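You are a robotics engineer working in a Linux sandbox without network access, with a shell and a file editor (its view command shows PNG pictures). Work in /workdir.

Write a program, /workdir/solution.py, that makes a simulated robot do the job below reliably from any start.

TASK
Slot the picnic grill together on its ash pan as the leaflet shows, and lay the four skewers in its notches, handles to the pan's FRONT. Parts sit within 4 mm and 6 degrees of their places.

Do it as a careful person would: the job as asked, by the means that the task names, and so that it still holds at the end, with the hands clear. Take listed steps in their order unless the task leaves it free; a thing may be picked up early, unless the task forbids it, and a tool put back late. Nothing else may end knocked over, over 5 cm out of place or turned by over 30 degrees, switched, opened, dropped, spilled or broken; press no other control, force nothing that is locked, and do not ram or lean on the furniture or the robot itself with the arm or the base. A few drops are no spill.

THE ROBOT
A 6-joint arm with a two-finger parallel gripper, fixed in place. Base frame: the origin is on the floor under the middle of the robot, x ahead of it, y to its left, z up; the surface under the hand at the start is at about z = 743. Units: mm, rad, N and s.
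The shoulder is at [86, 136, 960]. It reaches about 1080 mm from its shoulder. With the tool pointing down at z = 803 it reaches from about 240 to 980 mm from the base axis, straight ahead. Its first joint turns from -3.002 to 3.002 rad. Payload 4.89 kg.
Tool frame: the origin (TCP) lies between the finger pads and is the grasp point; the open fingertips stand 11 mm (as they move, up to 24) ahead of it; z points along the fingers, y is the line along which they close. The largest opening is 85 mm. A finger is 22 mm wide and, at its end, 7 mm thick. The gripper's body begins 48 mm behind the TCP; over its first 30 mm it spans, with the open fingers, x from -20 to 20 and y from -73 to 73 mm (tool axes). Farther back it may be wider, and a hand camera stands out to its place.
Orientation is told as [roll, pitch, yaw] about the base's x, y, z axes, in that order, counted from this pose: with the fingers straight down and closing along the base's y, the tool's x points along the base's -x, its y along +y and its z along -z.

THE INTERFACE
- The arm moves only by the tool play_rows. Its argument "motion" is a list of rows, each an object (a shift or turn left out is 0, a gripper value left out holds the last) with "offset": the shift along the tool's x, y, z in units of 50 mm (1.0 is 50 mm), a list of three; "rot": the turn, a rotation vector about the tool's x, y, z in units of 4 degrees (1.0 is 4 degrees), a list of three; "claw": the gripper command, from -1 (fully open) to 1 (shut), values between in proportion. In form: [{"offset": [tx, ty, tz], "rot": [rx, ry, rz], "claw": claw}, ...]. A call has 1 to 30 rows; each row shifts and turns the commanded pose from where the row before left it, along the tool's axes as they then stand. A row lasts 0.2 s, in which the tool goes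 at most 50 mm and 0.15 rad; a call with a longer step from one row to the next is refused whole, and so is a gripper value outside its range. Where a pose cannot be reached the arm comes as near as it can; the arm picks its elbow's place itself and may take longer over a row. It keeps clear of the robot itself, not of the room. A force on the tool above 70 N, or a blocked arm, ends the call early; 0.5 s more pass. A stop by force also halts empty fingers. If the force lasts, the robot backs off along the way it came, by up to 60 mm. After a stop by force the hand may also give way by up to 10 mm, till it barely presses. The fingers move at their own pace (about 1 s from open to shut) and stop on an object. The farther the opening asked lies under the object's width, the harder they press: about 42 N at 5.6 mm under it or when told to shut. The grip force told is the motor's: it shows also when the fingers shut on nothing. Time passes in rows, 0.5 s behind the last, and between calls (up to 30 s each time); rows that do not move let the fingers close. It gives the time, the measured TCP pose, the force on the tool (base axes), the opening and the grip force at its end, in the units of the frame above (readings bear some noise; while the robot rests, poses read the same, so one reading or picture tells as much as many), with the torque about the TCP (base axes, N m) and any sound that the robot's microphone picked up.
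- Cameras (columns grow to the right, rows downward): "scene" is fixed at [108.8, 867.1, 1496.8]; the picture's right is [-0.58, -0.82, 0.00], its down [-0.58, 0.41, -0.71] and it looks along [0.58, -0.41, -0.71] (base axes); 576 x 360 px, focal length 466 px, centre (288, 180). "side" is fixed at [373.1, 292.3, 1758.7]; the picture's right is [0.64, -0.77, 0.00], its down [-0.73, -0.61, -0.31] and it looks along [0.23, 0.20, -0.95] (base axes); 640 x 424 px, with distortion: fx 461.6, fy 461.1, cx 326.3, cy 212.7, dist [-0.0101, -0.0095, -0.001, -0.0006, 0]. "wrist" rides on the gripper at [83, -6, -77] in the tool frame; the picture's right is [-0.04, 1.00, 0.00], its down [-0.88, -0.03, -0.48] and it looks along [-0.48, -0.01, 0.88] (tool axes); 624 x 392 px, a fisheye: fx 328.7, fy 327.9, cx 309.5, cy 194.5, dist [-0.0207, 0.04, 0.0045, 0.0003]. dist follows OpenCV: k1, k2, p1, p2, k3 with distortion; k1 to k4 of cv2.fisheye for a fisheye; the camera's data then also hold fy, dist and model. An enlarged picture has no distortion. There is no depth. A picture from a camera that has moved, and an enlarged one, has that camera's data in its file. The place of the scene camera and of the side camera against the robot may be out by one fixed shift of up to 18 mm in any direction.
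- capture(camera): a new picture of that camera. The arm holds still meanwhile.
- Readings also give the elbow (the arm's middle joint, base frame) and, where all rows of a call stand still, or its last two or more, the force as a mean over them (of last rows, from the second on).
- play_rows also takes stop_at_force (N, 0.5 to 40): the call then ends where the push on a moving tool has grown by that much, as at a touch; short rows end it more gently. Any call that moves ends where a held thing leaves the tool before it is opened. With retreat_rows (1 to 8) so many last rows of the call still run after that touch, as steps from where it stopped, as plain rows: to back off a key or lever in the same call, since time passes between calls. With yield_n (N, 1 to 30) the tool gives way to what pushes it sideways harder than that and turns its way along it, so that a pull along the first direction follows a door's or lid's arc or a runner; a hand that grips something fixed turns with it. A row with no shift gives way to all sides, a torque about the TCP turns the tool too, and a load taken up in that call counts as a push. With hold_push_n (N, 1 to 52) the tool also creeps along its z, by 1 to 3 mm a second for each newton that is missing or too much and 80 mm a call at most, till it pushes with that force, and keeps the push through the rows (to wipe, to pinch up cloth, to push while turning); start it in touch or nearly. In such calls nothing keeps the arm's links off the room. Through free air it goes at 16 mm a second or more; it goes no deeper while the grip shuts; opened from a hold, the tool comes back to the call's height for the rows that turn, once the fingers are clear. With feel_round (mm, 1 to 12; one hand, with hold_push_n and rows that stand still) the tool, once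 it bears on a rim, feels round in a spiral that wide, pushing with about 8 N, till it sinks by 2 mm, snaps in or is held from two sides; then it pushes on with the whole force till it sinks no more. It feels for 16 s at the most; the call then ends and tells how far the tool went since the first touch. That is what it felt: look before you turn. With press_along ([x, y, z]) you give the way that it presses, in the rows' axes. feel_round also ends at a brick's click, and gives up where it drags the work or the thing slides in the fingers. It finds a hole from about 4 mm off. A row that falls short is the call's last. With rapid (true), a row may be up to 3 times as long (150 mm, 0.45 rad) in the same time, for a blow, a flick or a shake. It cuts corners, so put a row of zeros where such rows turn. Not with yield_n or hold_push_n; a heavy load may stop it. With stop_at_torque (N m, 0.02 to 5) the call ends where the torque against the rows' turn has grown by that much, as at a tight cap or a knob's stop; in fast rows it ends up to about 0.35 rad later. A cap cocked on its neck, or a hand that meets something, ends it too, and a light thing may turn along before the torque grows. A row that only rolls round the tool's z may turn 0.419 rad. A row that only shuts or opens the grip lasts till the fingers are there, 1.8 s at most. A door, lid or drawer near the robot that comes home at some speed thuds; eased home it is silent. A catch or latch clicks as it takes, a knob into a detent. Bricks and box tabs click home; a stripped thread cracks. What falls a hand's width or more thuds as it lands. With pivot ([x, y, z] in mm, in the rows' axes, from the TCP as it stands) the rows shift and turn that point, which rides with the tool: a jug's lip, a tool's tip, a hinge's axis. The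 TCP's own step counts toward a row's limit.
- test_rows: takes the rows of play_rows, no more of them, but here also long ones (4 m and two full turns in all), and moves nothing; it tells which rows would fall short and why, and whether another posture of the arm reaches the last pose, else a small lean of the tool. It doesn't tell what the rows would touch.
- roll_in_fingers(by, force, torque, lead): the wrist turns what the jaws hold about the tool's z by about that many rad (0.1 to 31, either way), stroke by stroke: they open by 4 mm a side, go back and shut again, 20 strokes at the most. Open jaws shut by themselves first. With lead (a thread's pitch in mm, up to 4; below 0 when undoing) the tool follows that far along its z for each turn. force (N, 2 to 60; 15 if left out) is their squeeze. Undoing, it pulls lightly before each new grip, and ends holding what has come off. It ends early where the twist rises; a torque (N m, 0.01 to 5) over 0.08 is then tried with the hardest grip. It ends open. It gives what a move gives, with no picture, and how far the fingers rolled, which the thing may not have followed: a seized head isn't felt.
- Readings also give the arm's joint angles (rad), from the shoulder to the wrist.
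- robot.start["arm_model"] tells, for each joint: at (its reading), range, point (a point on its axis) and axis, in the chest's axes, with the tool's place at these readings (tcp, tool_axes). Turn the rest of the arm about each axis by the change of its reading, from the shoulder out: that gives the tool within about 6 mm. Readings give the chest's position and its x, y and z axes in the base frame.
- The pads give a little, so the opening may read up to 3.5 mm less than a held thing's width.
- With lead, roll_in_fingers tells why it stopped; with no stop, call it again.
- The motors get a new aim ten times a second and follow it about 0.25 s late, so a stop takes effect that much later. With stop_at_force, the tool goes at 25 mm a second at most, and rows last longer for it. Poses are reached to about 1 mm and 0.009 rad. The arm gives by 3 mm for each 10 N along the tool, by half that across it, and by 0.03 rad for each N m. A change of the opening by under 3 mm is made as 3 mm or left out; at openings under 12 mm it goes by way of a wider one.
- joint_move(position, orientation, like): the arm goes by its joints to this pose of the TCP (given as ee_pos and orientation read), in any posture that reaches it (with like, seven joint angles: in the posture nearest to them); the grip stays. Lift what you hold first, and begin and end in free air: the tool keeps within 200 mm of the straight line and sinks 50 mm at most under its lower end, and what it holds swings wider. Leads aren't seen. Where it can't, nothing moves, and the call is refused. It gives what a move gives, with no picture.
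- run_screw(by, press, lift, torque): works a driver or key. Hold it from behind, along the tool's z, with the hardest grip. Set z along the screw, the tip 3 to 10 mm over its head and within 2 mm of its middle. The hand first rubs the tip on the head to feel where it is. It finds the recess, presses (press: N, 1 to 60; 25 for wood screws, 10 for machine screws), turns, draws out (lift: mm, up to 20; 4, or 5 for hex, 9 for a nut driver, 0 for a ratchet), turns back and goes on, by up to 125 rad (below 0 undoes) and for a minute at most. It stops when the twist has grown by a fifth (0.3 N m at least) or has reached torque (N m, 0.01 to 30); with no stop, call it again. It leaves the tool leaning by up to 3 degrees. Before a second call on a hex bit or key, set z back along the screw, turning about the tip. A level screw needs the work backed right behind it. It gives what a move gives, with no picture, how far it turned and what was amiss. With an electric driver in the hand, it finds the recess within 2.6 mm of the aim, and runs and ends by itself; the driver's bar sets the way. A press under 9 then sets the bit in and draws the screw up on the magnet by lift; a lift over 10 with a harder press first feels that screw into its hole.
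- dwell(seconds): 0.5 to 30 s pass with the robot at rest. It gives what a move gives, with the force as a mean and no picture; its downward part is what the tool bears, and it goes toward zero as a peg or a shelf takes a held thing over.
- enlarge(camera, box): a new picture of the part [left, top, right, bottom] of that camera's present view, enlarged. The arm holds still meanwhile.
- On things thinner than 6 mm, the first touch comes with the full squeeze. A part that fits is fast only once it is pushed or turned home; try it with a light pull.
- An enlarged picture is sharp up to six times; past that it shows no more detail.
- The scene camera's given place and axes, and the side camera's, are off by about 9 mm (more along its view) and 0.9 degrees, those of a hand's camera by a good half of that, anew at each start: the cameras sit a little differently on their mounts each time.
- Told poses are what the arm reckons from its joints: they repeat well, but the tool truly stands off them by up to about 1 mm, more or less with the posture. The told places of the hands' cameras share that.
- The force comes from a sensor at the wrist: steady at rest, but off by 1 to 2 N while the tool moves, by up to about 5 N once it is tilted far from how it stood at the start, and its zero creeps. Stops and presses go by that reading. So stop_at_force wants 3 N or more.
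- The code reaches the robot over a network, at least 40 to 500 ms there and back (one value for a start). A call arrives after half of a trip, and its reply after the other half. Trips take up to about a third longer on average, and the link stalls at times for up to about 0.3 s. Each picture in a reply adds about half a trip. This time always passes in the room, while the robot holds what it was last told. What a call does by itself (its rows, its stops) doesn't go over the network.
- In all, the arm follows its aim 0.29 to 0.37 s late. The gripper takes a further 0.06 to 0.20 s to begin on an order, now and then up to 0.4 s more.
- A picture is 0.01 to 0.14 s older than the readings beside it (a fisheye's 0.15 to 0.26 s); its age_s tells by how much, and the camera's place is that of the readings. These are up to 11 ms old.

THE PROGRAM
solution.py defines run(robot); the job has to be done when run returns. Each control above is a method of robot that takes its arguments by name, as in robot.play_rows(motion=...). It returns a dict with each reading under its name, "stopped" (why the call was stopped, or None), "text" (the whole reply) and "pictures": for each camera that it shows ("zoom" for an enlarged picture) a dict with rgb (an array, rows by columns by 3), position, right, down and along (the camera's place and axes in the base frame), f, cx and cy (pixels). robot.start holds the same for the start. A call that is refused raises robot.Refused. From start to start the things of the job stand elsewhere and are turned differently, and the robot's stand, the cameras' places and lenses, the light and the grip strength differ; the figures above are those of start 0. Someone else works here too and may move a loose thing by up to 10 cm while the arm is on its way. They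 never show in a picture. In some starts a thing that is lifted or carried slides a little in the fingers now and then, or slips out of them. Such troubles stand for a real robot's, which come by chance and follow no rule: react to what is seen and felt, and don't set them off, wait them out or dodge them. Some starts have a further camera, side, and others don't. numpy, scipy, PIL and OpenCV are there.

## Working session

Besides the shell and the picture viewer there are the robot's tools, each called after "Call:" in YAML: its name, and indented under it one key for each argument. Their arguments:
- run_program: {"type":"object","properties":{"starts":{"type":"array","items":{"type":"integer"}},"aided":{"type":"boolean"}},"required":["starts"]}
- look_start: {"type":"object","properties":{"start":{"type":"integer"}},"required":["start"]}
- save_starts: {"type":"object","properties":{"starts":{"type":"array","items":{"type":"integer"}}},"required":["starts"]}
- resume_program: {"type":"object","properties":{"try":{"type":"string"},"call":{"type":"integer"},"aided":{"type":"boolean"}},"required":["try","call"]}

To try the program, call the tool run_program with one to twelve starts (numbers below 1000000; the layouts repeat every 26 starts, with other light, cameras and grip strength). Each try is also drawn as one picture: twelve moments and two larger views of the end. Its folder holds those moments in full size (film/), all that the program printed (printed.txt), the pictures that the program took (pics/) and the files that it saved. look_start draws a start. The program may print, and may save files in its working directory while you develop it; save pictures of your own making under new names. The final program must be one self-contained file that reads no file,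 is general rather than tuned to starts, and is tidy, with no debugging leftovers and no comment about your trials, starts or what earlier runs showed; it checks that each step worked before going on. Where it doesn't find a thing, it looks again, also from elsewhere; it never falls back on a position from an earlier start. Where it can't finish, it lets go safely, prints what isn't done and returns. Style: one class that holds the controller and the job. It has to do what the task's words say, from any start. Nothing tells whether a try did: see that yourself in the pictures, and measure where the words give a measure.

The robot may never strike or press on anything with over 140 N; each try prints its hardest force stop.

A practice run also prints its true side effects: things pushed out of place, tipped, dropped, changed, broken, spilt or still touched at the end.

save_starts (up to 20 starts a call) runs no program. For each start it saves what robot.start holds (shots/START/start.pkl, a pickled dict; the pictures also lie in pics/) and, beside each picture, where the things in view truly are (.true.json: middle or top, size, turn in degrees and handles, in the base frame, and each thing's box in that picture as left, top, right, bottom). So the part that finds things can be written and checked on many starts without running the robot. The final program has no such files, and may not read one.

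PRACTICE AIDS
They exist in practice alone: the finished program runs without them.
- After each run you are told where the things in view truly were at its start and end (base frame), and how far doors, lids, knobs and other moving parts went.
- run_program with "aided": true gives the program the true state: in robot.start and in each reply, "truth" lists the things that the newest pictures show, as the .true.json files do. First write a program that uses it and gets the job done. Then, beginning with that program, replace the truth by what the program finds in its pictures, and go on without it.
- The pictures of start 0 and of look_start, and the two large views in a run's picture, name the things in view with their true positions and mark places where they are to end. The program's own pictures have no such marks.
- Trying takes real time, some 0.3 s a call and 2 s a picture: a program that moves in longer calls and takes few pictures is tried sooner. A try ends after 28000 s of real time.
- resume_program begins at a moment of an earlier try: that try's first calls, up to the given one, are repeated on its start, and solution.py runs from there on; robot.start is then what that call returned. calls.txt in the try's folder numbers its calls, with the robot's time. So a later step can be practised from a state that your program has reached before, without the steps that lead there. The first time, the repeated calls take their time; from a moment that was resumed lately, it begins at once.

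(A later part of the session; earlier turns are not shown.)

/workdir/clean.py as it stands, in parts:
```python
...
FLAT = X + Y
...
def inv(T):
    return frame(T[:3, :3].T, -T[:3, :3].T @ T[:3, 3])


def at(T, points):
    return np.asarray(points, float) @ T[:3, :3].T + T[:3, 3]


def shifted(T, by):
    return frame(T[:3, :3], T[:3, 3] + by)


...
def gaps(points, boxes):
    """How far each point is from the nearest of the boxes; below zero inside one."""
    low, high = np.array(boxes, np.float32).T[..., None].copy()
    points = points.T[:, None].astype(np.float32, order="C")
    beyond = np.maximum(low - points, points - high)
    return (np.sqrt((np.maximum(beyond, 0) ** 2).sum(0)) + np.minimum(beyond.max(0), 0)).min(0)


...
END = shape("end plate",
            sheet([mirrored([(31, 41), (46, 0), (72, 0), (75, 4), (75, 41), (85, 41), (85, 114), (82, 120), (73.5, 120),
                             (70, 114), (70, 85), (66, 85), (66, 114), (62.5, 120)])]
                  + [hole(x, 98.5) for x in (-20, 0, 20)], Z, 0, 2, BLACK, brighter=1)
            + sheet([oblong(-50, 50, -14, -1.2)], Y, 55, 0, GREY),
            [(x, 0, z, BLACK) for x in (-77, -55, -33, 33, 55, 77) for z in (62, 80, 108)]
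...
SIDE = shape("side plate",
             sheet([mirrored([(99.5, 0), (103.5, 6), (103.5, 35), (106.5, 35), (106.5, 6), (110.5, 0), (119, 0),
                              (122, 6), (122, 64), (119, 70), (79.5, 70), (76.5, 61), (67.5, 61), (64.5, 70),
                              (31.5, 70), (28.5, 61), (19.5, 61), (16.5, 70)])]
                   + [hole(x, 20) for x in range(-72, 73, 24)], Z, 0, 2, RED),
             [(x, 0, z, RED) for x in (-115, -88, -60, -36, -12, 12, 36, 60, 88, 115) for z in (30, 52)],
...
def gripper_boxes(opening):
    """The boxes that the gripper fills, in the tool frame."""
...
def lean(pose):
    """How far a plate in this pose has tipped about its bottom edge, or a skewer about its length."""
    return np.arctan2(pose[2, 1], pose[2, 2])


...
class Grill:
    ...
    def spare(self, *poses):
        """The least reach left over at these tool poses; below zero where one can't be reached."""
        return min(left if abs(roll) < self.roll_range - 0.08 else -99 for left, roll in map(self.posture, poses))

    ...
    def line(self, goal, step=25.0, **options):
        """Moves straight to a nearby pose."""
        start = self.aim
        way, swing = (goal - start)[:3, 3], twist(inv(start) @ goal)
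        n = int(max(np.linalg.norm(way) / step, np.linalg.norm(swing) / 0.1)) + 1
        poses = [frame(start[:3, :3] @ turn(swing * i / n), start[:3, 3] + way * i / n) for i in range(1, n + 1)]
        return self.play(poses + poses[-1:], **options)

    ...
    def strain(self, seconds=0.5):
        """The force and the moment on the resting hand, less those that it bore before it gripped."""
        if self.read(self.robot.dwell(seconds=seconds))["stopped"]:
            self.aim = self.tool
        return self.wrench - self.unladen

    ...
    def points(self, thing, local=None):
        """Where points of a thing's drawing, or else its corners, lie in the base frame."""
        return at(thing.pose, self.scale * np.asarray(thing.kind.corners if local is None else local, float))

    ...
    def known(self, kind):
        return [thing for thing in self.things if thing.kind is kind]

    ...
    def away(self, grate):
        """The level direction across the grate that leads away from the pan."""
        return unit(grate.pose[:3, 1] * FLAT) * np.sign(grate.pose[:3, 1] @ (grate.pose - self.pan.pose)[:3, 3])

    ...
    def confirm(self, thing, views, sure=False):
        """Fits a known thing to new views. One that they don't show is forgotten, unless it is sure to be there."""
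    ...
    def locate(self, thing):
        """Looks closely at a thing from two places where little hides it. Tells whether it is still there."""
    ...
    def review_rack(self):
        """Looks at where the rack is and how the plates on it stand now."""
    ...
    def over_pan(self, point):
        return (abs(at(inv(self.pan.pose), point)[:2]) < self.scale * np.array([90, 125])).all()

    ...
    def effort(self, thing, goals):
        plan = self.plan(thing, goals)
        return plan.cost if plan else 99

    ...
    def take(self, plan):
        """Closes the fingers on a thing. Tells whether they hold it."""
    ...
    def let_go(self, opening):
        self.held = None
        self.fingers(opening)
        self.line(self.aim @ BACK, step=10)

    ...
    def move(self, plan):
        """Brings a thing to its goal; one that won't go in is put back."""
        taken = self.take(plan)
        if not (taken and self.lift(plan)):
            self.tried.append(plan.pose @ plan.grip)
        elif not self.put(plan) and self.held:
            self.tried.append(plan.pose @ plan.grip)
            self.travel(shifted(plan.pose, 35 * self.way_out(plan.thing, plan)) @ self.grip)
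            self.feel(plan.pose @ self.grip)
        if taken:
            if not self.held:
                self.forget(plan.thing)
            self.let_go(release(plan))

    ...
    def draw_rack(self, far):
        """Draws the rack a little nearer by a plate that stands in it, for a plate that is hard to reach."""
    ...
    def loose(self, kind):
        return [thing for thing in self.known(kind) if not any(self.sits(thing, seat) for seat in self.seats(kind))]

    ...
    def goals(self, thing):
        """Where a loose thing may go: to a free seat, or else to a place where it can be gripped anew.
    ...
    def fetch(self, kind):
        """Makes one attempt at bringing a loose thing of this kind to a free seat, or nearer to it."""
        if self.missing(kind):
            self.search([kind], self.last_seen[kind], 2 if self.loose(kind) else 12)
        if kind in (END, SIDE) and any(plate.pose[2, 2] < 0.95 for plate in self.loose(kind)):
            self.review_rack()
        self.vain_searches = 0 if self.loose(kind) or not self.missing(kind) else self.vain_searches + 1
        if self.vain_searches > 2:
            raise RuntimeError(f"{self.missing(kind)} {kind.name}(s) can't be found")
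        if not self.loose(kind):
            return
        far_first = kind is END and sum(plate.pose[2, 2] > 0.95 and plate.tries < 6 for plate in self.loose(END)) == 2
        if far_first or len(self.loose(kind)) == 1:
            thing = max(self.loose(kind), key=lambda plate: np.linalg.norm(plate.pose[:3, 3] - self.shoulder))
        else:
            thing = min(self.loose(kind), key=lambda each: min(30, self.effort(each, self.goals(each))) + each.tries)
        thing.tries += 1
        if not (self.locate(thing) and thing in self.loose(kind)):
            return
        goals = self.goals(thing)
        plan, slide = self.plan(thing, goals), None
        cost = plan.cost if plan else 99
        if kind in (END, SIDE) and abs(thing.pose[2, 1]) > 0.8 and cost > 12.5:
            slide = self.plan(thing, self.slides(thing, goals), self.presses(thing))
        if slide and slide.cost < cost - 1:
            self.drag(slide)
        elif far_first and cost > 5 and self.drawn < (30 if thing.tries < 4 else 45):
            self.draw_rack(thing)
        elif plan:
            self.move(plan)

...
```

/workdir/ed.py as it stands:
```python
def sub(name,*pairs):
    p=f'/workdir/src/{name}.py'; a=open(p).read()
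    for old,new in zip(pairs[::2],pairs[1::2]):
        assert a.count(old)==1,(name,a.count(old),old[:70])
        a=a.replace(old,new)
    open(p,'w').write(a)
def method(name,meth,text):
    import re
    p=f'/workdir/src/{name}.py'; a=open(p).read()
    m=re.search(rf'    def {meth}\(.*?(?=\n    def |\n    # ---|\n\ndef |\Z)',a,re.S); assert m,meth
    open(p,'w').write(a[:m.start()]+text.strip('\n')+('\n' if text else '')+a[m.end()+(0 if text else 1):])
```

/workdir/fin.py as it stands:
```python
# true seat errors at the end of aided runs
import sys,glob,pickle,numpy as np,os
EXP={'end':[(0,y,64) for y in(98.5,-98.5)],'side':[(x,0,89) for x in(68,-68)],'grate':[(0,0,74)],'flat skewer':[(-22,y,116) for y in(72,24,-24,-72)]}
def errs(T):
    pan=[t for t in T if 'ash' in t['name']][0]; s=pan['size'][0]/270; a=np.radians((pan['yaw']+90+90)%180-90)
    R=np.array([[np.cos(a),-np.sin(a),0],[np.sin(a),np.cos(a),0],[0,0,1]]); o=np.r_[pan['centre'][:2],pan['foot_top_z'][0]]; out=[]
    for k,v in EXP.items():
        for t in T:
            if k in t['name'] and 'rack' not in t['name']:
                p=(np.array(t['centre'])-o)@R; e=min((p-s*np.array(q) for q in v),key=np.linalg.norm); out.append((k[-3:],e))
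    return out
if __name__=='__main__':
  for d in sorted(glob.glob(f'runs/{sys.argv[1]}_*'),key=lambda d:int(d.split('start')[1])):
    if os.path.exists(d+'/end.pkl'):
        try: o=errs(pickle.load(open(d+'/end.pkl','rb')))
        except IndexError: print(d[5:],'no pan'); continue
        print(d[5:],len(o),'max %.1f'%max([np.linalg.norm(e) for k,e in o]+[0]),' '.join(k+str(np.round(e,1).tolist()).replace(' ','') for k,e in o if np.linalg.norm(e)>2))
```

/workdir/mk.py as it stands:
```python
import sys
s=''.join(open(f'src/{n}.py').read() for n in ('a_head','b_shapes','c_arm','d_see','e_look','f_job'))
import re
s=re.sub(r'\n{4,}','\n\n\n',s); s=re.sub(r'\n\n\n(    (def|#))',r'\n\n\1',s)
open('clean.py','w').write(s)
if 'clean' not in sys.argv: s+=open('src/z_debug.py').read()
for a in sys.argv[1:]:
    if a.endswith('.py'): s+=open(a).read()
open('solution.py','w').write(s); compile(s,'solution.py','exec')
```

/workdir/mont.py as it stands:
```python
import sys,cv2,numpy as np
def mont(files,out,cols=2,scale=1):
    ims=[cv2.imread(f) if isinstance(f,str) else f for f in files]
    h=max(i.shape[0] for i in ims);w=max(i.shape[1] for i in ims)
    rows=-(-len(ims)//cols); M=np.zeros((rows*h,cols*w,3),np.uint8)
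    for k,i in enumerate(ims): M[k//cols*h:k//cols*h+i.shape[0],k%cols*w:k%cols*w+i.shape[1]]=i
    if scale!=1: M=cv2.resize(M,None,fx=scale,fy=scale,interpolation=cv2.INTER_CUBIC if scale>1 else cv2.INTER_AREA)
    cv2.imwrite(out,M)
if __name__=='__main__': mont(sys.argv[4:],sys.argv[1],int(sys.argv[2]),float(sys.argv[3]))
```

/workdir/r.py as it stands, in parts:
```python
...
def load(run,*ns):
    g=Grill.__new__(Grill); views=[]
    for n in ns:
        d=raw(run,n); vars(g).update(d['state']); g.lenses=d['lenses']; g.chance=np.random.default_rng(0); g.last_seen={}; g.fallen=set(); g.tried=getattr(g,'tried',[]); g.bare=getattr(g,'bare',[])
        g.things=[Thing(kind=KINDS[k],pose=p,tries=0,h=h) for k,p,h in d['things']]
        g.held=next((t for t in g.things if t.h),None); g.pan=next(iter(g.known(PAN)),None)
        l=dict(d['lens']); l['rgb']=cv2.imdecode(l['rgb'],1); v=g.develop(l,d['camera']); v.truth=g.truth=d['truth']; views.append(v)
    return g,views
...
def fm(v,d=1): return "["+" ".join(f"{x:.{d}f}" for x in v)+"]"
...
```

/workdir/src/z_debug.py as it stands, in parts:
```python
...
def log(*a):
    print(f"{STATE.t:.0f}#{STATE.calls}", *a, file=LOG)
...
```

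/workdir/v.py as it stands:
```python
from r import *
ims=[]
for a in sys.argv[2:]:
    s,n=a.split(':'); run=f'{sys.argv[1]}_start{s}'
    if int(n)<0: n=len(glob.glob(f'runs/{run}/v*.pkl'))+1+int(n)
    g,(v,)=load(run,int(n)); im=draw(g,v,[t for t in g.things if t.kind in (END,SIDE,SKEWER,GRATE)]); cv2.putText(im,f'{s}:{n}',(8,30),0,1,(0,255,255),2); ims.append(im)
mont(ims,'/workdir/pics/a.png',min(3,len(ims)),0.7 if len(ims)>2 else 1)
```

```bash
cd /workdir; N=$(ls runs | tail -1 | cut -c1-3); python3 fin.py $N; grep -H "False\|!!\|STOP\|NONE\|draw_rack\|ease_out\|drag\|lost" runs/${N}_*/log.txt | cut -c15-170
```

```text
052_start318 9 max 1.0 
052_start319 9 max 1.1 
052_start320 9 max 1.5 
052_start321 9 max 1.2 
052_start324 9 max 1.7 
052_start336 9 max 2.1 wer[2.0,-0.6,-0.0]
052_start338 9 max 386.8 end[-6.7,378.7,-55.1] end[-2.2,285.9,-37.1] ide[43.7,299.0,-56.3] ide[61.4,206.1,-47.3] ate[-52.0,-379.5,-53.6] wer[-59.4,-93.7,-116.6] wer[-19.4,-160.8,-99.6] wer[-21.3,-191.9,-99.6] wer[-23.4,-224.0,-99.6]
052_start339 9 max 2.1 ate[0.2,2.0,0.4] wer[2.0,0.8,0.1]
336/log.txt:303#116 !! ['stopped in row 6: the held thing left the tool; the commanded pose is now the measured one'] [634.3, 343.7, 988.6]
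336/log.txt:303#116 travel STOP [0 1 60] F[0.1 -2.5 1.1] 
336/log.txt:303#116 put False left[0.4 0.6 130.4] F[0.1 -2.5 1.1] held False 
338/log.txt:183#79 confirm v31 False sid s0.15 t0/42 e[-5.7 -18.2 8.6] y1.0  
338/log.txt:183#79 confirm v31 False end s0.06 t0/88 e[5.1 -65.4 41.5] y-0.2  
338/log.txt:183#79 confirm v31 False end s0.04 t5/88 e[-6.5 22.4 40.3] y-0.2  
338/log.txt:183#79 draw_rack None cpu23
338/log.txt:306#108 plan NONE 1 end s0.64 t106/106 e[-0.2 -1.2 -0.4] y0.8 
338/log.txt:306#108 plan NONE 2 end s0.64 t106/106 e[-0.2 -1.2 -0.4] y0.8 
338/log.txt:426#137 plan NONE 1 end s0.65 t106/106 e[-0.1 -1.1 -0.1] y0.9 
338/log.txt:426#137 plan NONE 2 end s0.65 t106/106 e[-0.1 -1.1 -0.1] y0.9 
338/log.txt:545#166 plan NONE 1 end s0.64 t106/106 e[-0.1 -1.2 -0.4] y0.9 
338/log.txt:545#166 plan NONE 2 end s0.64 t106/106 e[-0.1 -1.2 -0.4] y0.9 
338/log.txt:665#195 plan NONE 1 end s0.66 t106/106 e[-0.2 -1.1 -0.1] y0.9 
338/log.txt:665#195 plan NONE 2 end s0.66 t106/106 e[-0.2 -1.1 -0.1] y0.9 
338/log.txt:784#224 plan NONE 1 end s0.65 t106/106 e[-0.1 -1.1 -0.2] y0.9 
338/log.txt:784#224 plan NONE 2 end s0.65 t106/106 e[-0.1 -1.1 -0.2] y0.9 
338/log.txt:904#253 plan NONE 1 end s0.64 t106/106 e[-0.1 -1.3 -0.3] y0.8 
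338/log.txt:904#253 plan NONE 2 end s0.64 t106/106 e[-0.1 -1.3 -0.3] y0.8 
338/log.txt:1024#282 plan NONE 1 end s0.65 t106/106 e[-0.2 -1.1 -0.1] y0.9 
338/log.txt:1024#282 plan NONE 2 end s0.65 t106/106 e[-0.2 -1.1 -0.1] y0.9 
338/log.txt:1144#311 plan NONE 1 end s0.65 t106/106 e[-0.2 -1.1 0.1] y0.9 
338/log.txt:1144#311 plan NONE 2 end s0.65 t106/106 e[-0.2 -1.1 0.1] y0.9 
338/log.txt:1262#340 plan NONE 1 end s0.66 t106/106 e[-0.2 -1.2 0.2] y0.9 
338/log.txt:1262#340 plan NONE 2 end s0.66 t106/106 e[-0.2 -1.2 0.2] y0.9 
338/log.txt:1382#369 plan NONE 1 end s0.64 t106/106 e[-0.3 -1.0 -0.3] y0.8 
338/log.txt:1382#369 plan NONE 2 end s0.64 t106/106 e[-0.3 -1.0 -0.3] y0.8 
338/log.txt:1503#398 plan NONE 1 end s0.65 t106/106 e[-0.2 -1.0 -0.5] y0.8 
338/log.txt:1503#398 plan NONE 2 end s0.65 t106/106 e[-0.2 -1.0 -0.5] y0.8 
338/log.txt:1622#427 plan NONE 1 end s0.65 t106/106 e[-0.1 -1.2 -0.4] y0.8 
338/log.txt:1622#427 plan NONE 2 end s0.65 t106/106 e[-0.1 -1.2 -0.4] y0.8 
338/log.txt:1740#456 plan NONE 1 end s0.65 t106/106 e[-0.2 -1.2 -0.6] y0.8 
338/log.txt:1740#456 plan NONE 2 end s0.65 t106/106 e[-0.2 -1.2 -0.6] y0.8 
339/log.txt:173#77 confirm v31 False pla s0.13 t0/0 e[3.1 13.3 2.6] y-0.1  
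339/log.txt:173#77 draw_rack None 
339/log.txt:490#208 !! ['heard: thud', 'stopped in row 4: the held thing left the tool; the commanded pose is now the measured one'] [586.5, 705.6, 942.0]
339/log.txt:490#208 travel STOP [13 298 3] F[-0.4 0.5 0.3] 
339/log.txt:490#208 put False left[12.7 298.4 111.3] F[-0.4 0.5 0.3] held False 
```

```bash
cd /workdir && cut -c1-220 runs/052_start338/log.txt | sed -n 7,34p; python3 v.py 052 338:25 338:26 338:27 338:28 338:29 338:31; sed -n 58,76p runs/052_start338/calls.txt | tr '\n' ';'; ls runs/052_start338/film
```

```text
35#19 find v7 ash pan ash s0.57 t0/0 e[0.2 0.6 -1.4] y-0.3 
52#26 find v10 ash pan ash s0.61 t0/0 e[0.1 -0.3 -1.4] y-0.1 
52#26 find v10 side plate sid s0.62 t1/0 e[-0.7 0.1 -3.3] y-0.2 
70#32 find v13 side plate sid s0.72 t0/0 e[0.8 0.3 -1.0] y0.7; sid s0.65 t0/0 e[0.3 -0.2 -1.5] y0.0 
70#32 find v13 end plate end s0.70 t5/5 e[-0.5 0.4 -2.3] y0.9; end s0.76 t5/5 e[-0.8 -0.1 -1.1] y0.8 
91#38 find v16 skewer ske s0.74 t0/0 e[-0.8 -0.2 0.9] y0.7; ske s0.73 t0/0 e[-0.6 -0.1 0.9] y0.7; ske s0.68 t0/0 e[-0.7 -0.6 0.9] y0.7; ske s0.74 t1/2 e[-0.5 -0.7 0.8] y0.2 cpu13
107#40 find_bare 2 
113#43 find_front v18 [0.99 0.16 -0.00] [692.0 451.5 742.7] 
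118#48 enlist v21 scene True [-4.3 22.7 13.5] [0.0 -1.1 0.6] 
118#51 enlist v24 side True [14.4 -3.5 7.7] [0.1 -0.1 -0.3] 
118#51 effort 1.3 
118#51 effort 1.3 
118#51 effort 1.6 
118#51 effort 1.6 
128#55 confirm v26 True end s0.83 t5/5 e[-0.5 -0.6 -0.7] y0.8  
137#59 confirm v28 True end s0.77 t5/5 e[-0.5 -0.1 -0.9] y0.8  
160#68 take end plate True cost 1.7 G[10 0 105] z[-0.51 0.00 -0.86] lean 0.09 to 0.00 goal 0.09 open 22 spare 38 off[-0.9 -0.2 -0.3] w2.0 g25.4 F[-0.6 0.9 0.0] 
183#79 confirm v31 True sid s0.72 t0/0 e[0.2 -0.3 -1.2] y0.8  
183#79 confirm v31 False sid s0.15 t0/42 e[-5.7 -18.2 8.6] y1.0  
183#79 find v31 side plate sid s0.84 t42/42 e[0.1 -0.3 -0.7] y0.2 
183#79 confirm v31 False end s0.06 t0/88 e[5.1 -65.4 41.5] y-0.2  
183#79 confirm v31 False end s0.04 t5/88 e[-6.5 22.4 40.3] y-0.2  
183#79 find v31 end plate end s0.50 t106/106 e[-1.4 -1.7 -1.5] y0.7 cpu15
183#79 confirm v31 True pla s0.61 t0/0 e[-0.2 -0.5 2.1] y0.8  
183#79 draw_rack None cpu23
213#83 confirm v33 True ash s0.69 t0/0 e[-0.4 -0.5 -0.7] y-0.1  
226#89 find v36 end plate  cpu11
259#97 find v39 end plate  cpu12
58 137.1 s play_rows;59 137.2 s enlarge;60 139.7 s play_rows;61 146.6 s play_rows;62 149.0 s play_rows;63 151.3 s play_rows;64 154.6 s play_rows;65 155.7 s play_rows;66 156.8 s dwell;67 158.0 s play_rows;68 159.5 s play_rows;69 163.4 s play_rows;70 164.7 s play_rows;71 166.7 s play_rows;72 168.6 s play_rows;73 172.7 s play_rows;74 174.3 s play_rows;75 174.4 s enlarge;76 178.6 s play_rows;00_0s.png
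01_42s.png
02_107s.png
03_155s.png
04_245s.png
05_398s.png
06_517s.png
07_727s.png
08_1021s.png
09_1286s.png
10_1527s.png
11_1768s.png
```

View /workdir/pics/a.png

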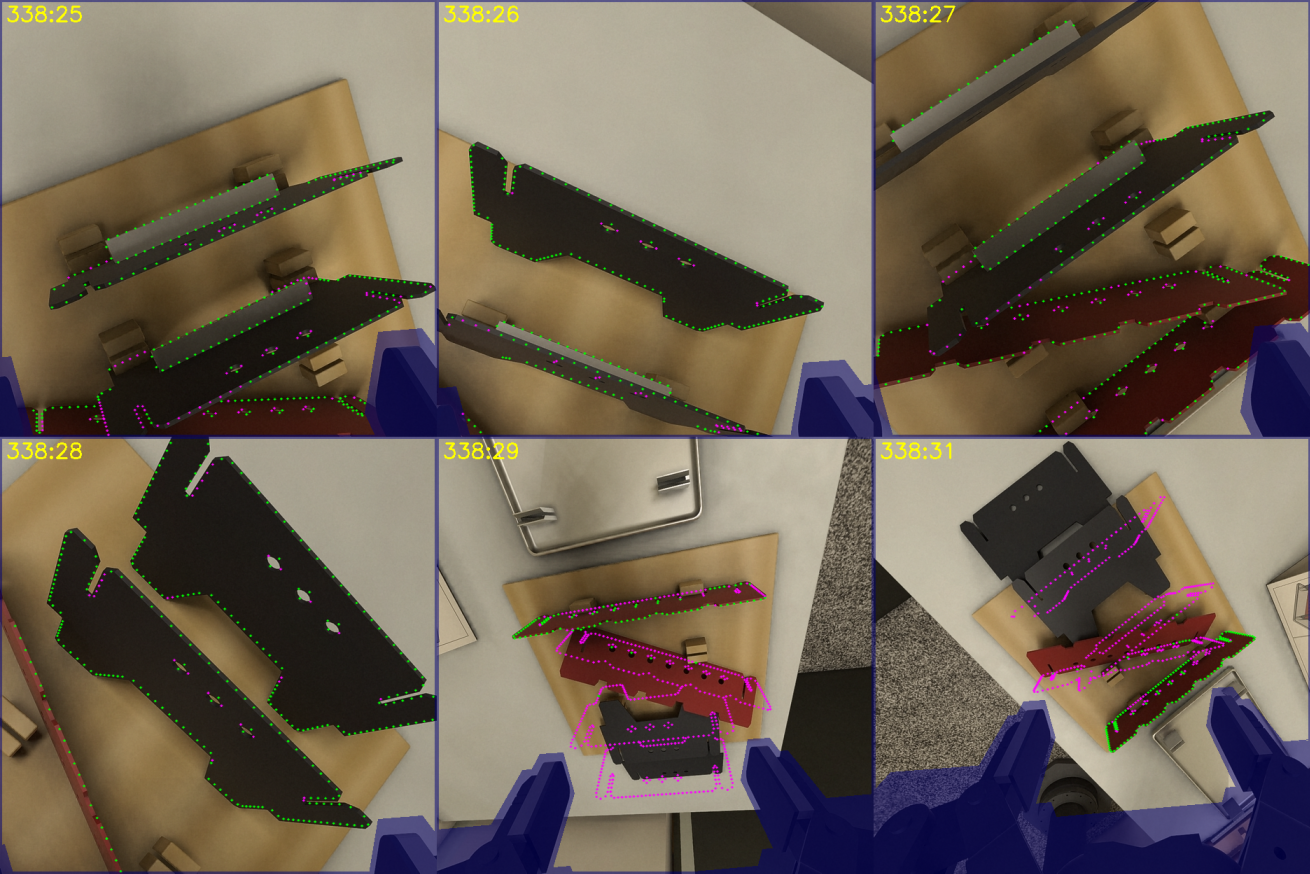

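```bash
cd /workdir && for r in runs/0[2-5]*; do s=${r##*start}; if [ -f $r/log.txt ] && grep -q find_front $r/log.txt; then echo $((s%26)) $(grep "take \(end\|side\) plate" $r/log.txt | head -4 | sed -E 's/^([0-9]+)#.* take (.).* cost ([0-9.]+) .*lean ([-0-9.]+) to ([-0-9.]+).*/\2:t\1,c\3,l\4/' | cut -c1-24 | tr '\n' ' '); fi; done | sort -n | awk '{n[$1]++; if (n[$1]<=1 || $1==0) print}'
python3 - <<'E'
import ed
ed.method('f_job','draw_rack','''    def draw_rack(self, plate):
        """Draws the rack a little nearer by a plate that stands in it. One that proves to stand free is taken away."""
        plan = self.locate(plate) and self.plan(plate, self.goals(plate))
        toward = plate.pose[:3, 1] * FLAT * np.sign(plate.pose[:3, 1] @ (self.shoulder - plate.pose[:3, 3]))
        self.drawn += 15
        if plan and self.take(plan):
            self.line(shifted(self.aim, 7 * toward), step=1, stop_at_force=25)
            if self.strain()[0] @ toward > -3.5:
                self.move(plan)
                return
            self.line(shifted(self.aim, 8 * toward), step=1, stop_at_force=20)
            self.let_go(plan.opening)
            self.review_rack()
''')
ed.sub('f_job','''        taken = self.take(plan)
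''','''        taken = self.held or self.take(plan)
''','''        far_first = kind is END and sum(plate.pose[2, 2] > 0.95 and plate.tries < 6 for plate in self.loose(END)) == 2
''','''        racked = [plate for plate in self.loose(kind) if kind is END and plate.pose[2, 2] > 0.998 and plate.tries < 6
                  and not self.over_pan(plate.pose[:3, 3])]
''','''        if far_first or len(self.loose(kind)) == 1:
''','''        if len(racked) == 2 or len(self.loose(kind)) == 1:
''','''        elif far_first and cost > 5 and self.drawn < (30 if thing.tries < 4 else 45):
            self.draw_rack(thing)
''','''        elif handles and cost > 5 and self.drawn < (30 if thing.tries < 4 else 45):
            self.draw_rack(handles[0])
''','''        if kind in (END, SIDE) and abs(thing.pose[2, 1]) > 0.8 and cost > 12.5:
''','''        handles = [plate for plate in racked if thing in racked and plate is not thing and plate in self.things]
        if kind in (END, SIDE) and abs(thing.pose[2, 1]) > 0.8 and cost > 12.5:
''','''        """Makes one attempt at bringing a loose thing of this kind to a free seat, or nearer to it."""
''','''        """Makes one attempt at bringing a loose thing of this kind to a free seat, or nearer to it.

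        Of two end plates in the rack's slots the farther goes first, as the other serves to draw it into reach.
        """
''')
E
python3 mk.py; awk 'length>120' clean.py
```

```text
0 e:t122,c4.5,l0.08 e:t400,c12.5,l-1.14 e:t635,c13.1,l-1.14 e:t836,c9.1,l-1.24
0 e:t124,c4.5,l0.08 e:t400,c12.3,l-1.13 e:t494,c12.3,l-1.06 s:t634,c27.1,l0.03
0 e:t141,c4.6,l0.09 e:t218,c4.3,l0.09 s:t320,c0.5,l-0.00 s:t400,c0.2,l-0.00
0 e:t146,c4.5,l0.09 e:t258,c4.3,l0.09 s:t374,c0.5,l0.00 s:t485,c0.2,l0.00
0 e:t156,c4.9,l0.08
0 e:t160,c1.7,l0.09
0 e:t161,c4.9,l0.08 e:t263,c4.7,l0.08 s:t396,c0.5,l-0.00 s:t515,c0.2,l0.00
1 e:t120,c1.7,l0.03 e:t181,c4.9,l0.04 e:t284,c3.4,l0.55 e:t336,c2.1,l0.26
2 e:t112,c0.2,l0.02 e:t199,c0.1,l0.02 e:t348,c2.4,l1.61 s:t502,c0.2,l-0.03
3 e:t130,c0.9,l0.03 e:t237,c0.2,l0.03 e:t344,c10.9,l0.94 e:t454,c3.7,l1.32
4 e:t137,c1.4,l0.03 e:t251,c0.4,l0.03
5 e:t140,c1.2,l0.02 e:t215,c0.2,l0.02 s:t283,c0.2,l-0.00 s:t354,c0.2,l0.00
6 e:t112,c0.9,l0.02 e:t201,c0.2,l0.02 s:t313,c11.8,l0.03 e:t477,c3.3,l1.09
7 e:t110,c0.2,l0.03 e:t194,c0.2,l0.04 e:t293,c9.7,l1.55 e:t368,c10.5,l1.78
8 e:t108,c0.3,l0.03 e:t206,c4.7,l0.60 e:t259,c1.6,l0.26 e:t300,c2.4,l0.25
9 e:t114,c0.2,l0.03 e:t235,c0.1,l0.03 e:t332,c2.6,l0.74 s:t548,c0.9,l-0.03
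10 e:t127,c0.3,l0.03 e:t207,c0.1,l0.03
11 e:t149,c1.5,l0.06 e:t229,c0.2,l0.03
12 e:t149,c0.9,l0.10 e:t226,c0.1,l0.03 s:t294,c0.2,l-0.00 s:t370,c0.2,l-0.00
13 e:t148,c0.2,l0.03 e:t249,c0.1,l0.03 s:t336,c0.2,l-0.00 s:t416,c0.1,l0.00
14 e:t137,c1.8,l0.02 e:t216,c1.2,l0.03 e:t286,c3.9,l0.03 e:t368,c0.6,l0.03
15 e:t148,c0.5,l0.03 e:t224,c0.2,l0.03 s:t300,c0.2,l-0.00 s:t365,c0.2,l-0.00
16 e:t158,c0.2,l0.03 e:t241,c0.1,l0.04 s:t349,c0.2,l0.00 s:t425,c0.2,l-0.00
17 e:t141,c0.3,l0.03 e:t212,c0.1,l0.03 s:t280,c1.3,l0.00 s:t349,c0.2,l0.00
18 e:t125,c0.5,l0.03 e:t208,c0.2,l0.03 e:t1072,c10.8,l1.56
19 e:t167,c0.1,l0.03 e:t261,c0.1,l0.02 s:t361,c0.2,l-0.00 s:t446,c0.2,l-0.00
20 e:t147,c0.4,l0.03 e:t230,c0.2,l0.05 s:t306,c0.3,l0.00 s:t385,c0.2,l-0.00
21 e:t121,c0.3,l0.03 e:t192,c0.2,l0.04 s:t286,c0.8,l0.00 s:t358,c0.2,l0.00
22 e:t120,c0.5,l0.03 e:t224,c6.7,l0.03 e:t1305,c22.9,l1.17 e:t1490,c2.1,l0.94
23 e:t128,c0.1,l0.02 e:t228,c0.1,l0.02 e:t492,c9.2,l1.76 e:t604,c9.3,l1.76
24 e:t127,c4.1,l0.03 e:t245,c4.7,l-0.03 e:t310,c5.4,l-0.03 e:t374,c7.9,l-0.06
25 e:t117,c0.2,l0.02 e:t208,c0.1,l0.02 e:t304,c0.1,l0.50 s:t396,c0.1,l0.03
```

```bash
cd /workdir && cat > t30.py <<'E'
from r import *
for run,n in (('052_start338',26),('048_start312',26),('052_start339',26)):
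    g,vs=load(run,n-1,n)
    E=sorted(g.known(END),key=lambda t:t.pose[1,3]); g.confirm(E[1],vs)
    print(run,[round(g.effort(e,g.goals(e)),1) for e in E],[round(e.pose[2,2],4) for e in E])
    for e in E:
        p=g.plan(e,g.goals(e))
        if not p: print('NONE'); continue
        c=np.vstack([g.points(o,o.kind.cloud) for o in g.things if o is not e])
        cl=[gaps(at(inv(T@p.grip),c),gripper_boxes(p.opening)).min() for T in (p.entry,p.pose)]
        print(f'  cost {p.cost:.1f} G{fm(p.grip[:3,3],0)} z{p.grip[0,2]:.2f} lean {lean(e.pose):.2f} to {lean(p.pose):.2f} spare {g.spare(p.entry@p.grip):.0f} {g.spare(p.pose@p.grip):.0f} {g.spare(p.goal@p.grip):.0f} clear {fm(cl)} goal {fm(p.goal[:3,3],0)}')
        e.pose=p.goal
E
python3 t30.py
```

```text
052_start338 [np.float64(1.4), np.float64(5.8)] [np.float64(0.9968), np.float64(0.9963)]
  cost 1.4 G[10 0 97] z-0.35 lean 0.08 to -0.04 spare 16 26 275 clear [11.3 19.9] goal [709 343 747]
  cost 11.4 G[20 0 112] z-0.66 lean 0.09 to -0.09 spare 8 24 221 clear [38.7 20.6] goal [675 560 747]
048_start312 [np.float64(1.5), np.float64(5.8)] [np.float64(0.9968), np.float64(0.9967)]
  cost 1.5 G[10 0 97] z-0.35 lean 0.08 to -0.04 spare 14 24 273 clear [11.5 19.5] goal [709 344 747]
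  cost 11.9 G[20 0 112] z-0.66 lean 0.08 to -0.09 spare 6 21 218 clear [39.3 21.9] goal [677 561 747]
052_start339 [np.float64(1.2), np.float64(8.6)] [np.float64(0.9996), np.float64(0.9997)]
  cost 1.2 G[0 0 98] z0.35 lean 0.03 to 0.04 spare 17 19 218 clear [6.6 8.0] goal [630 516 741]
  cost 9.8 G[-50 0 90] z0.51 lean 0.02 to 0.09 spare 4 9 71 clear [93.2 88.2] goal [650 311 741]
```

Call:
run_program:
  starts: [364,338,365,391,322,323,325,326]
  aided: true

```text
start 364: the program ran to its end; ended at 2322 s after 703 calls; force stops 0; side effects: none; picture: runs/053_start364/film.png
truly, at the start (base frame, mm): steel ash pan middle [692.0, 452.0, 762.0], turned -81.0 degrees; black end plate middle [623.0, 859.0, 814.0], turned -173.0 degrees; red side plate middle [612.0, 725.0, 789.0], turned 162.0 degrees; black end plate middle [632.0, 791.0, 814.0], turned -173.0 degrees; red side plate middle [650.0, 654.0, 789.0], turned -173.0 degrees; fire grate middle [700.0, 70.0, 767.0], turned 5.0 degrees; flat skewer middle [637.0, 273.0, 748.0], turned -85.0 degrees; flat skewer middle [687.0, 212.0, 765.0], turned -85.0 degrees; flat skewer middle [690.0, 181.0, 765.0], turned -85.0 degrees; flat skewer middle [693.0, 149.0, 765.0], turned -85.0 degrees
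truly, at the end (base frame, mm): steel ash pan middle [692.0, 452.0, 762.0], turned -82.0 degrees; black end plate middle [677.0, 554.0, 810.0], turned 8.0 degrees; red side plate middle [762.0, 462.0, 836.0], turned -82.0 degrees; black end plate middle [707.0, 350.0, 810.0], turned -172.0 degrees; red side plate middle [622.0, 442.0, 836.0], turned -82.0 degrees; fire grate middle [692.0, 452.0, 820.0], turned -81.0 degrees; flat skewer middle [680.0, 374.0, 864.0], turned -82.0 degrees; flat skewer middle [666.0, 474.0, 864.0], turned -82.0 degrees; flat skewer middle [673.0, 425.0, 864.0], turned -82.0 degrees; flat skewer middle [659.0, 523.0, 864.0], turned -82.0 degrees; picnic grill leaflet middle [986.0, 498.0, 875.0], turned -86.0 degrees; plate rack middle [636.0, 757.0, 760.0], turned -83.0 degrees
The grill is built and the four skewers lie in its notches.

start 338: the program ran to its end; ended at 2484 s after 761 calls; force stops 0; side effects: none; picture: runs/053_start338/film.png
truly, at the start (base frame, mm): steel ash pan middle [692.0, 452.0, 762.0], turned -81.0 degrees; black end plate middle [623.0, 859.0, 814.0], turned -173.0 degrees; red side plate middle [612.0, 725.0, 789.0], turned 162.0 degrees; black end plate middle [632.0, 791.0, 814.0], turned -173.0 degrees; red side plate middle [650.0, 654.0, 789.0], turned -173.0 degrees; fire grate middle [700.0, 69.0, 767.0], turned 5.0 degrees; flat skewer middle [637.0, 272.0, 748.0], turned -85.0 degrees; flat skewer middle [687.0, 212.0, 765.0], turned -85.0 degrees; flat skewer middle [690.0, 181.0, 765.0], turned -85.0 degrees; flat skewer middle [693.0, 149.0, 765.0], turned -85.0 degrees
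truly, at the end (base frame, mm): steel ash pan middle [692.0, 452.0, 762.0], turned -81.0 degrees; black end plate middle [676.0, 554.0, 810.0], turned 9.0 degrees; red side plate middle [762.0, 462.0, 836.0], turned -81.0 degrees; black end plate middle [707.0, 350.0, 810.0], turned -171.0 degrees; red side plate middle [622.0, 442.0, 836.0], turned -81.0 degrees; fire grate middle [691.0, 452.0, 820.0], turned 99.0 degrees; flat skewer middle [681.0, 374.0, 864.0], turned -81.0 degrees; flat skewer middle [659.0, 523.0, 864.0], turned -82.0 degrees; flat skewer middle [666.0, 474.0, 864.0], turned -81.0 degrees; flat skewer middle [674.0, 424.0, 864.0], turned -81.0 degrees; picnic grill leaflet middle [986.0, 498.0, 875.0], turned -86.0 degrees; plate rack middle [636.0, 758.0, 760.0], turned -83.0 degrees
The grill is built and the four skewers lie in its notches.

start 365: the program ran to its end; ended at 1098 s after 435 calls; force stops 0; side effects: none; picture: runs/053_start365/film.png
truly, at the start (base frame, mm): steel ash pan middle [639.0, 414.0, 755.0], turned -84.0 degrees; black end plate middle [584.0, 855.0, 805.0], turned -1.0 degrees; red side plate middle [587.0, 736.0, 780.0], turned 19.0 degrees; black end plate middle [583.0, 791.0, 805.0], turned -1.0 degrees; red side plate middle [581.0, 666.0, 780.0], turned 179.0 degrees; fire grate middle [641.0, 50.0, 761.0], turned -178.0 degrees; flat skewer middle [635.0, 230.0, 762.0], turned -88.0 degrees; flat skewer middle [645.0, 199.0, 762.0], turned -89.0 degrees; flat skewer middle [637.0, 165.0, 762.0], turned -88.0 degrees; flat skewer middle [649.0, 138.0, 762.0], turned -89.0 degrees; skewer board middle [639.0, 117.0, 749.0], turned -88.0 degrees
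truly, at the end (base frame, mm): steel ash pan middle [641.0, 415.0, 755.0], turned -85.0 degrees; black end plate middle [632.0, 511.0, 800.0], turned 5.0 degrees; red side plate middle [574.0, 409.0, 825.0], turned 95.0 degrees; black end plate middle [649.0, 318.0, 800.0], turned -175.0 degrees; red side plate middle [707.0, 421.0, 825.0], turned 95.0 degrees; fire grate middle [641.0, 415.0, 810.0], turned -86.0 degrees; flat skewer middle [617.0, 437.0, 851.0], turned -86.0 degrees; flat skewer middle [613.0, 484.0, 851.0], turned -86.0 degrees; flat skewer middle [624.0, 343.0, 851.0], turned -86.0 degrees; flat skewer middle [622.0, 389.0, 851.0], turned -85.0 degrees; plate rack middle [582.0, 743.0, 753.0], turned -94.0 degrees; picnic grill leaflet middle [976.0, 488.0, 870.0], turned -96.0 degrees; skewer board middle [639.0, 118.0, 749.0], turned -88.0 degrees
The grill is built and the four skewers lie in its notches.

start 391: the program ran to its end; ended at 1303 s after 449 calls; force stops 0; side effects: none; picture: runs/053_start391/film.png
truly, at the start (base frame, mm): steel ash pan middle [639.0, 414.0, 755.0], turned -84.0 degrees; black end plate middle [584.0, 855.0, 805.0], turned -1.0 degrees; red side plate middle [587.0, 736.0, 780.0], turned 19.0 degrees; black end plate middle [583.0, 791.0, 805.0], turned -1.0 degrees; red side plate middle [581.0, 666.0, 780.0], turned 179.0 degrees; fire grate middle [641.0, 50.0, 761.0], turned -178.0 degrees; flat skewer middle [635.0, 230.0, 762.0], turned -88.0 degrees; flat skewer middle [645.0, 199.0, 762.0], turned -89.0 degrees; flat skewer middle [637.0, 165.0, 762.0], turned -88.0 degrees; flat skewer middle [649.0, 138.0, 762.0], turned -89.0 degrees; skewer board middle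 [639.0, 117.0, 749.0], turned -88.0 degrees
truly, at the end (base frame, mm): steel ash pan middle [639.0, 414.0, 755.0], turned -84.0 degrees; black end plate middle [630.0, 510.0, 800.0], turned 6.0 degrees; red side plate middle [573.0, 408.0, 825.0], turned 96.0 degrees; black end plate middle [650.0, 318.0, 800.0], turned -174.0 degrees; red side plate middle [706.0, 421.0, 825.0], turned 96.0 degrees; fire grate middle [638.0, 415.0, 810.0], turned -84.0 degrees; flat skewer middle [617.0, 436.0, 851.0], turned -84.0 degrees; flat skewer middle [613.0, 483.0, 851.0], turned -84.0 degrees; flat skewer middle [625.0, 342.0, 851.0], turned -84.0 degrees; flat skewer middle [620.0, 389.0, 851.0], turned -84.0 degrees; picnic grill leaflet middle [976.0, 488.0, 870.0], turned -96.0 degrees; plate rack middle [580.0, 742.0, 753.0], turned -91.0 degrees; skewer board middle [639.0, 117.0, 749.0], turned -88.0 degrees
The grill is built and the four skewers lie in its notches.

start 322: the program ran to its end; ended at 1039 s after 401 calls; force stops 0; side effects: none; picture: runs/053_start322/film.png
truly, at the start (base frame, mm): steel ash pan middle [586.0, 284.0, 759.0], turned -81.0 degrees; black end plate middle [603.0, 683.0, 809.0], turned -5.0 degrees; red side plate middle [593.0, 559.0, 785.0], turned 175.0 degrees; black end plate middle [598.0, 620.0, 809.0], turned -5.0 degrees; red side plate middle [579.0, 522.0, 785.0], turned 166.0 degrees; fire grate middle [646.0, -74.0, 766.0], turned -174.0 degrees; flat skewer middle [628.0, 100.0, 767.0], turned -84.0 degrees; flat skewer middle [632.0, 69.0, 767.0], turned -84.0 degrees; flat skewer middle [635.0, 37.0, 767.0], turned -84.0 degrees; flat skewer middle [638.0, 6.0, 767.0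], turned -84.0 degrees; skewer board middle [640.0, -9.0, 754.0], turned -84.0 degrees
truly, at the end (base frame, mm): steel ash pan middle [587.0, 283.0, 759.0], turned -81.0 degrees; black end plate middle [571.0, 378.0, 804.0], turned 9.0 degrees; red side plate middle [521.0, 273.0, 829.0], turned 99.0 degrees; black end plate middle [602.0, 188.0, 804.0], turned -171.0 degrees; red side plate middle [652.0, 294.0, 829.0], turned 99.0 degrees; fire grate middle [587.0, 284.0, 814.0], turned 99.0 degrees; flat skewer middle [576.0, 211.0, 855.0], turned -81.0 degrees; flat skewer middle [554.0, 350.0, 855.0], turned -81.0 degrees; flat skewer middle [569.0, 257.0, 855.0], turned -81.0 degrees; flat skewer middle [561.0, 303.0, 855.0], turned -81.0 degrees; picnic grill leaflet middle [915.0, 276.0, 874.0], turned -86.0 degrees; plate rack middle [596.0, 593.0, 758.0], turned -95.0 degrees; skewer board middle [640.0, -9.0, 754.0], turned -84.0 degrees
The grill is built and the four skewers lie in its notches.

start 323: the program ran to its end; ended at 939 s after 352 calls; force stops 0; side effects: none; picture: runs/053_start323/film.png
truly, at the start (base frame, mm): steel ash pan middle [683.0, 264.0, 751.0], turned -90.0 degrees; black end plate middle [685.0, 657.0, 800.0], turned -178.0 degrees; red side plate middle [689.0, 539.0, 776.0], turned 174.0 degrees; black end plate middle [695.0, 599.0, 800.0], turned -6.0 degrees; red side plate middle [682.0, 477.0, 776.0], turned 174.0 degrees; fire grate middle [693.0, -121.0, 757.0], turned 179.0 degrees; flat skewer middle [674.0, 57.0, 758.0], turned -90.0 degrees; flat skewer middle [695.0, 25.0, 758.0], turned -91.0 degrees; flat skewer middle [695.0, -7.0, 758.0], turned -91.0 degrees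; flat skewer middle [694.0, -39.0, 758.0], turned -91.0 degrees
truly, at the end (base frame, mm): steel ash pan middle [682.0, 264.0, 751.0], turned -90.0 degrees; black end plate middle [683.0, 359.0, 796.0], turned 0.0 degrees; red side plate middle [617.0, 264.0, 820.0], turned 90.0 degrees; black end plate middle [683.0, 169.0, 796.0], turned 180.0 degrees; red side plate middle [749.0, 264.0, 820.0], turned 90.0 degrees; fire grate middle [683.0, 265.0, 805.0], turned -90.0 degrees; flat skewer middle [661.0, 195.0, 846.0], turned -90.0 degrees; flat skewer middle [662.0, 241.0, 846.0], turned -90.0 degrees; flat skewer middle [661.0, 334.0, 846.0], turned -90.0 degrees; flat skewer middle [660.0, 288.0, 846.0], turned -90.0 degrees; picnic grill leaflet middle [959.0, 301.0, 867.0], turned -90.0 degrees; plate rack middle [693.0, 574.0, 750.0], turned -96.0 degrees
The grill is built and the four skewers lie in its notches.

start 325: the program ran to its end; ended at 890 s after 364 calls; force stops 0; side effects: none; picture: runs/053_start325/film.png
truly, at the start (base frame, mm): steel ash pan middle [590.0, 358.0, 748.0], turned -82.0 degrees; black end plate middle [532.0, 751.0, 800.0], turned 13.0 degrees; red side plate middle [562.0, 626.0, 775.0], turned -6.0 degrees; black end plate middle [547.0, 687.0, 800.0], turned 13.0 degrees; red side plate middle [577.0, 562.0, 775.0], turned -167.0 degrees; fire grate middle [579.0, -43.0, 754.0], turned 170.0 degrees; flat skewer middle [609.0, 134.0, 753.0], turned -100.0 degrees; flat skewer middle [611.0, 102.0, 753.0], turned -99.0 degrees; flat skewer middle [604.0, 66.0, 753.0], turned -104.0 degrees; flat skewer middle [593.0, 38.0, 753.0], turned -100.0 degrees
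truly, at the end (base frame, mm): steel ash pan middle [590.0, 357.0, 748.0], turned -82.0 degrees; black end plate middle [577.0, 456.0, 795.0], turned 8.0 degrees; red side plate middle [658.0, 367.0, 820.0], turned 98.0 degrees; black end plate middle [604.0, 259.0, 795.0], turned -172.0 degrees; red side plate middle [523.0, 348.0, 820.0], turned -82.0 degrees; fire grate middle [590.0, 359.0, 805.0], turned 98.0 degrees; flat skewer middle [563.0, 378.0, 847.0], turned -82.0 degrees; flat skewer middle [571.0, 330.0, 847.0], turned -82.0 degrees; flat skewer middle [577.0, 282.0, 847.0], turned -82.0 degrees; flat skewer middle [558.0, 426.0, 847.0], turned -82.0 degrees; picnic grill leaflet middle [901.0, 395.0, 863.0], turned -76.0 degrees; plate rack middle [554.0, 660.0, 747.0], turned -77.0 degrees
The grill is built and the four skewers lie in its notches.

start 326: the program ran to its end; ended at 1003 s after 419 calls; force stops 0; side effects: none; picture: runs/053_start326/film.png
truly, at the start (base frame, mm): steel ash pan middle [696.0, 329.0, 760.0], turned -82.0 degrees; black end plate middle [741.0, 751.0, 812.0], turned -14.0 degrees; red side plate middle [710.0, 624.0, 786.0], turned 166.0 degrees; black end plate middle [725.0, 686.0, 812.0], turned -14.0 degrees; red side plate middle [695.0, 559.0, 786.0], turned 166.0 degrees; fire grate middle [696.0, -40.0, 765.0], turned -180.0 degrees; flat skewer middle [695.0, 142.0, 764.0], turned -90.0 degrees; flat skewer middle [695.0, 109.0, 764.0], turned -90.0 degrees; flat skewer middle [708.0, 80.0, 764.0], turned -88.0 degrees; flat skewer middle [710.0, 44.0, 764.0], turned -91.0 degrees; skewer board middle [696.0, 28.0, 752.0], turned -90.0 degrees
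truly, at the end (base frame, mm): steel ash pan middle [695.0, 325.0, 760.0], turned -82.0 degrees; black end plate middle [681.0, 425.0, 807.0], turned 8.0 degrees; red side plate middle [626.0, 315.0, 833.0], turned 98.0 degrees; black end plate middle [708.0, 224.0, 807.0], turned -172.0 degrees; red side plate middle [764.0, 334.0, 833.0], turned -82.0 degrees; fire grate middle [694.0, 325.0, 817.0], turned -82.0 degrees; flat skewer middle [682.0, 248.0, 860.0], turned -83.0 degrees; flat skewer middle [669.0, 347.0, 860.0], turned -82.0 degrees; flat skewer middle [676.0, 298.0, 860.0], turned -82.0 degrees; flat skewer middle [663.0, 395.0, 860.0], turned -82.0 degrees; plate rack middle [710.0, 639.0, 758.0], turned -104.0 degrees; picnic grill leaflet middle [1034.0, 363.0, 874.0], turned -102.0 degrees
The grill is built and the four skewers lie in its notches.
```

```bash
cd /workdir && cat > s.sh <<'E'
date; N=$(ls runs | tail -1 | cut -c1-3); python3 fin.py $N | cut -c1-150; for f in runs/${N}_*/log.txt; do grep -H "False\|!!\|STOP\|NONE\|draw_rack\|drag\|lost" $f | grep -v "row 1[0-9]: the held" | head -12 | cut -c15-150; echo -n "$(grep -H ease_out $f | wc -l | grep -v ^0)"; grep -H ease_out $f | tail -1 | cut -c14-220; done
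E
sh s.sh
```

```text
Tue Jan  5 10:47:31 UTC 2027
053_start322 9 max 1.3 
053_start323 9 max 1.5 
053_start325 9 max 2.1 ate[0.3,2.0,0.5]
053_start326 9 max 1.3 
053_start338 9 max 1.7 
053_start364 9 max 1.3 
053_start365 9 max 1.7 
053_start391 9 max 3.0 wer[2.0,0.6,0.1] wer[2.9,0.7,0.1]
322/log.txt:201#76 !! ['stopped in row 7: the held thing left the tool; the commanded pose is now the measured one'] [570.1, 386.2, 957.
322/log.txt:201#76 travel STOP [0 0 52] F[0.4 -0.2 -0.1] 
322/log.txt:201#76 put False left[0.3 0.2 121.9] F[0.4 -0.2 -0.1] held False 
322/log.txt:783#295 !! ['stopped in row 25: the held thing left the tool; the commanded pose is now the measured one'] [562.8, 86.5, 817
322/log.txt:783#295 lift False F[0.2 0.5 -0.9] 
326/log.txt:136#57 plan NONE 1 end s0.72 t2/1 e[-0.6 1.3 -2.1] y0.1 
326/log.txt:195#82 draw_rack None 
326/log.txt:271#115 draw_rack None 
326/log.txt:282#119 grill_stands v42 False 
338/log.txt:1959#551 !! ['stopped in row 7: the held thing left the tool; the commanded pose is now the measured one'] [692.3, 33.4, 777
338/log.txt:2057#590 take skewer False cost 1.3 G[-89 0 19] z[0.00 0.00 -1.00] lean -0.00 to -0.00 goal -0.00 open 28 spare 302 off[0.9 
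338/log.txt:2078#600 confirm v78 False ske s0.06 t0/0 e[4.2 12.8 1.2] y5.5  
338/log.txt:2395#722 take skewer False cost 3.3 G[-89 0 19] z[0.00 0.00 -1.00] lean -0.00 to -0.00 goal 0.00 open 28 spare 303 off[0.3 -
6t338/log.txt:1963#554 ease_out v68 head -44 turned -0.8 gra s0.81 t1/0 e[-0.2 0.4 1.1] y0.3[693.3 44.4 780.6] w4.0{'grate': ([694.0, 42.0], 5.0), 'board': ([688.0, 122.0], -90.0)} 
364/log.txt:1848#522 !! ['stopped in row 1: the held thing left the tool; the commanded pose is now the measured one'] [702.0, 42.4, 777
364/log.txt:1970#565 take skewer False cost 1.3 G[-89 0 19] z[0.00 0.00 -1.00] lean -0.00 to -0.00 goal 0.00 open 28 spare 305 off[-0.9 
6t364/log.txt:1854#526 ease_out v68 head -43 turned -0.6 gra s0.79 t1/0 e[0.3 1.6 0.5] y-0.0[702.3 48.7 780.0] w4.4{'grate': ([702.0, 47.0], 5.0), 'board': ([695.0, 129.0], -90.0)} 
365/log.txt:195#81 draw_rack None 
365/log.txt:274#114 draw_rack None 
391/log.txt:224#80 draw_rack None 
391/log.txt:316#113 draw_rack None 
391/log.txt:1002#340 !! ['stopped in row 22: the held thing left the tool; the commanded pose is now the measured one'] [553.3, 221.0, 8
391/log.txt:1002#340 lift False F[-0.1 0.4 0.2] 
```

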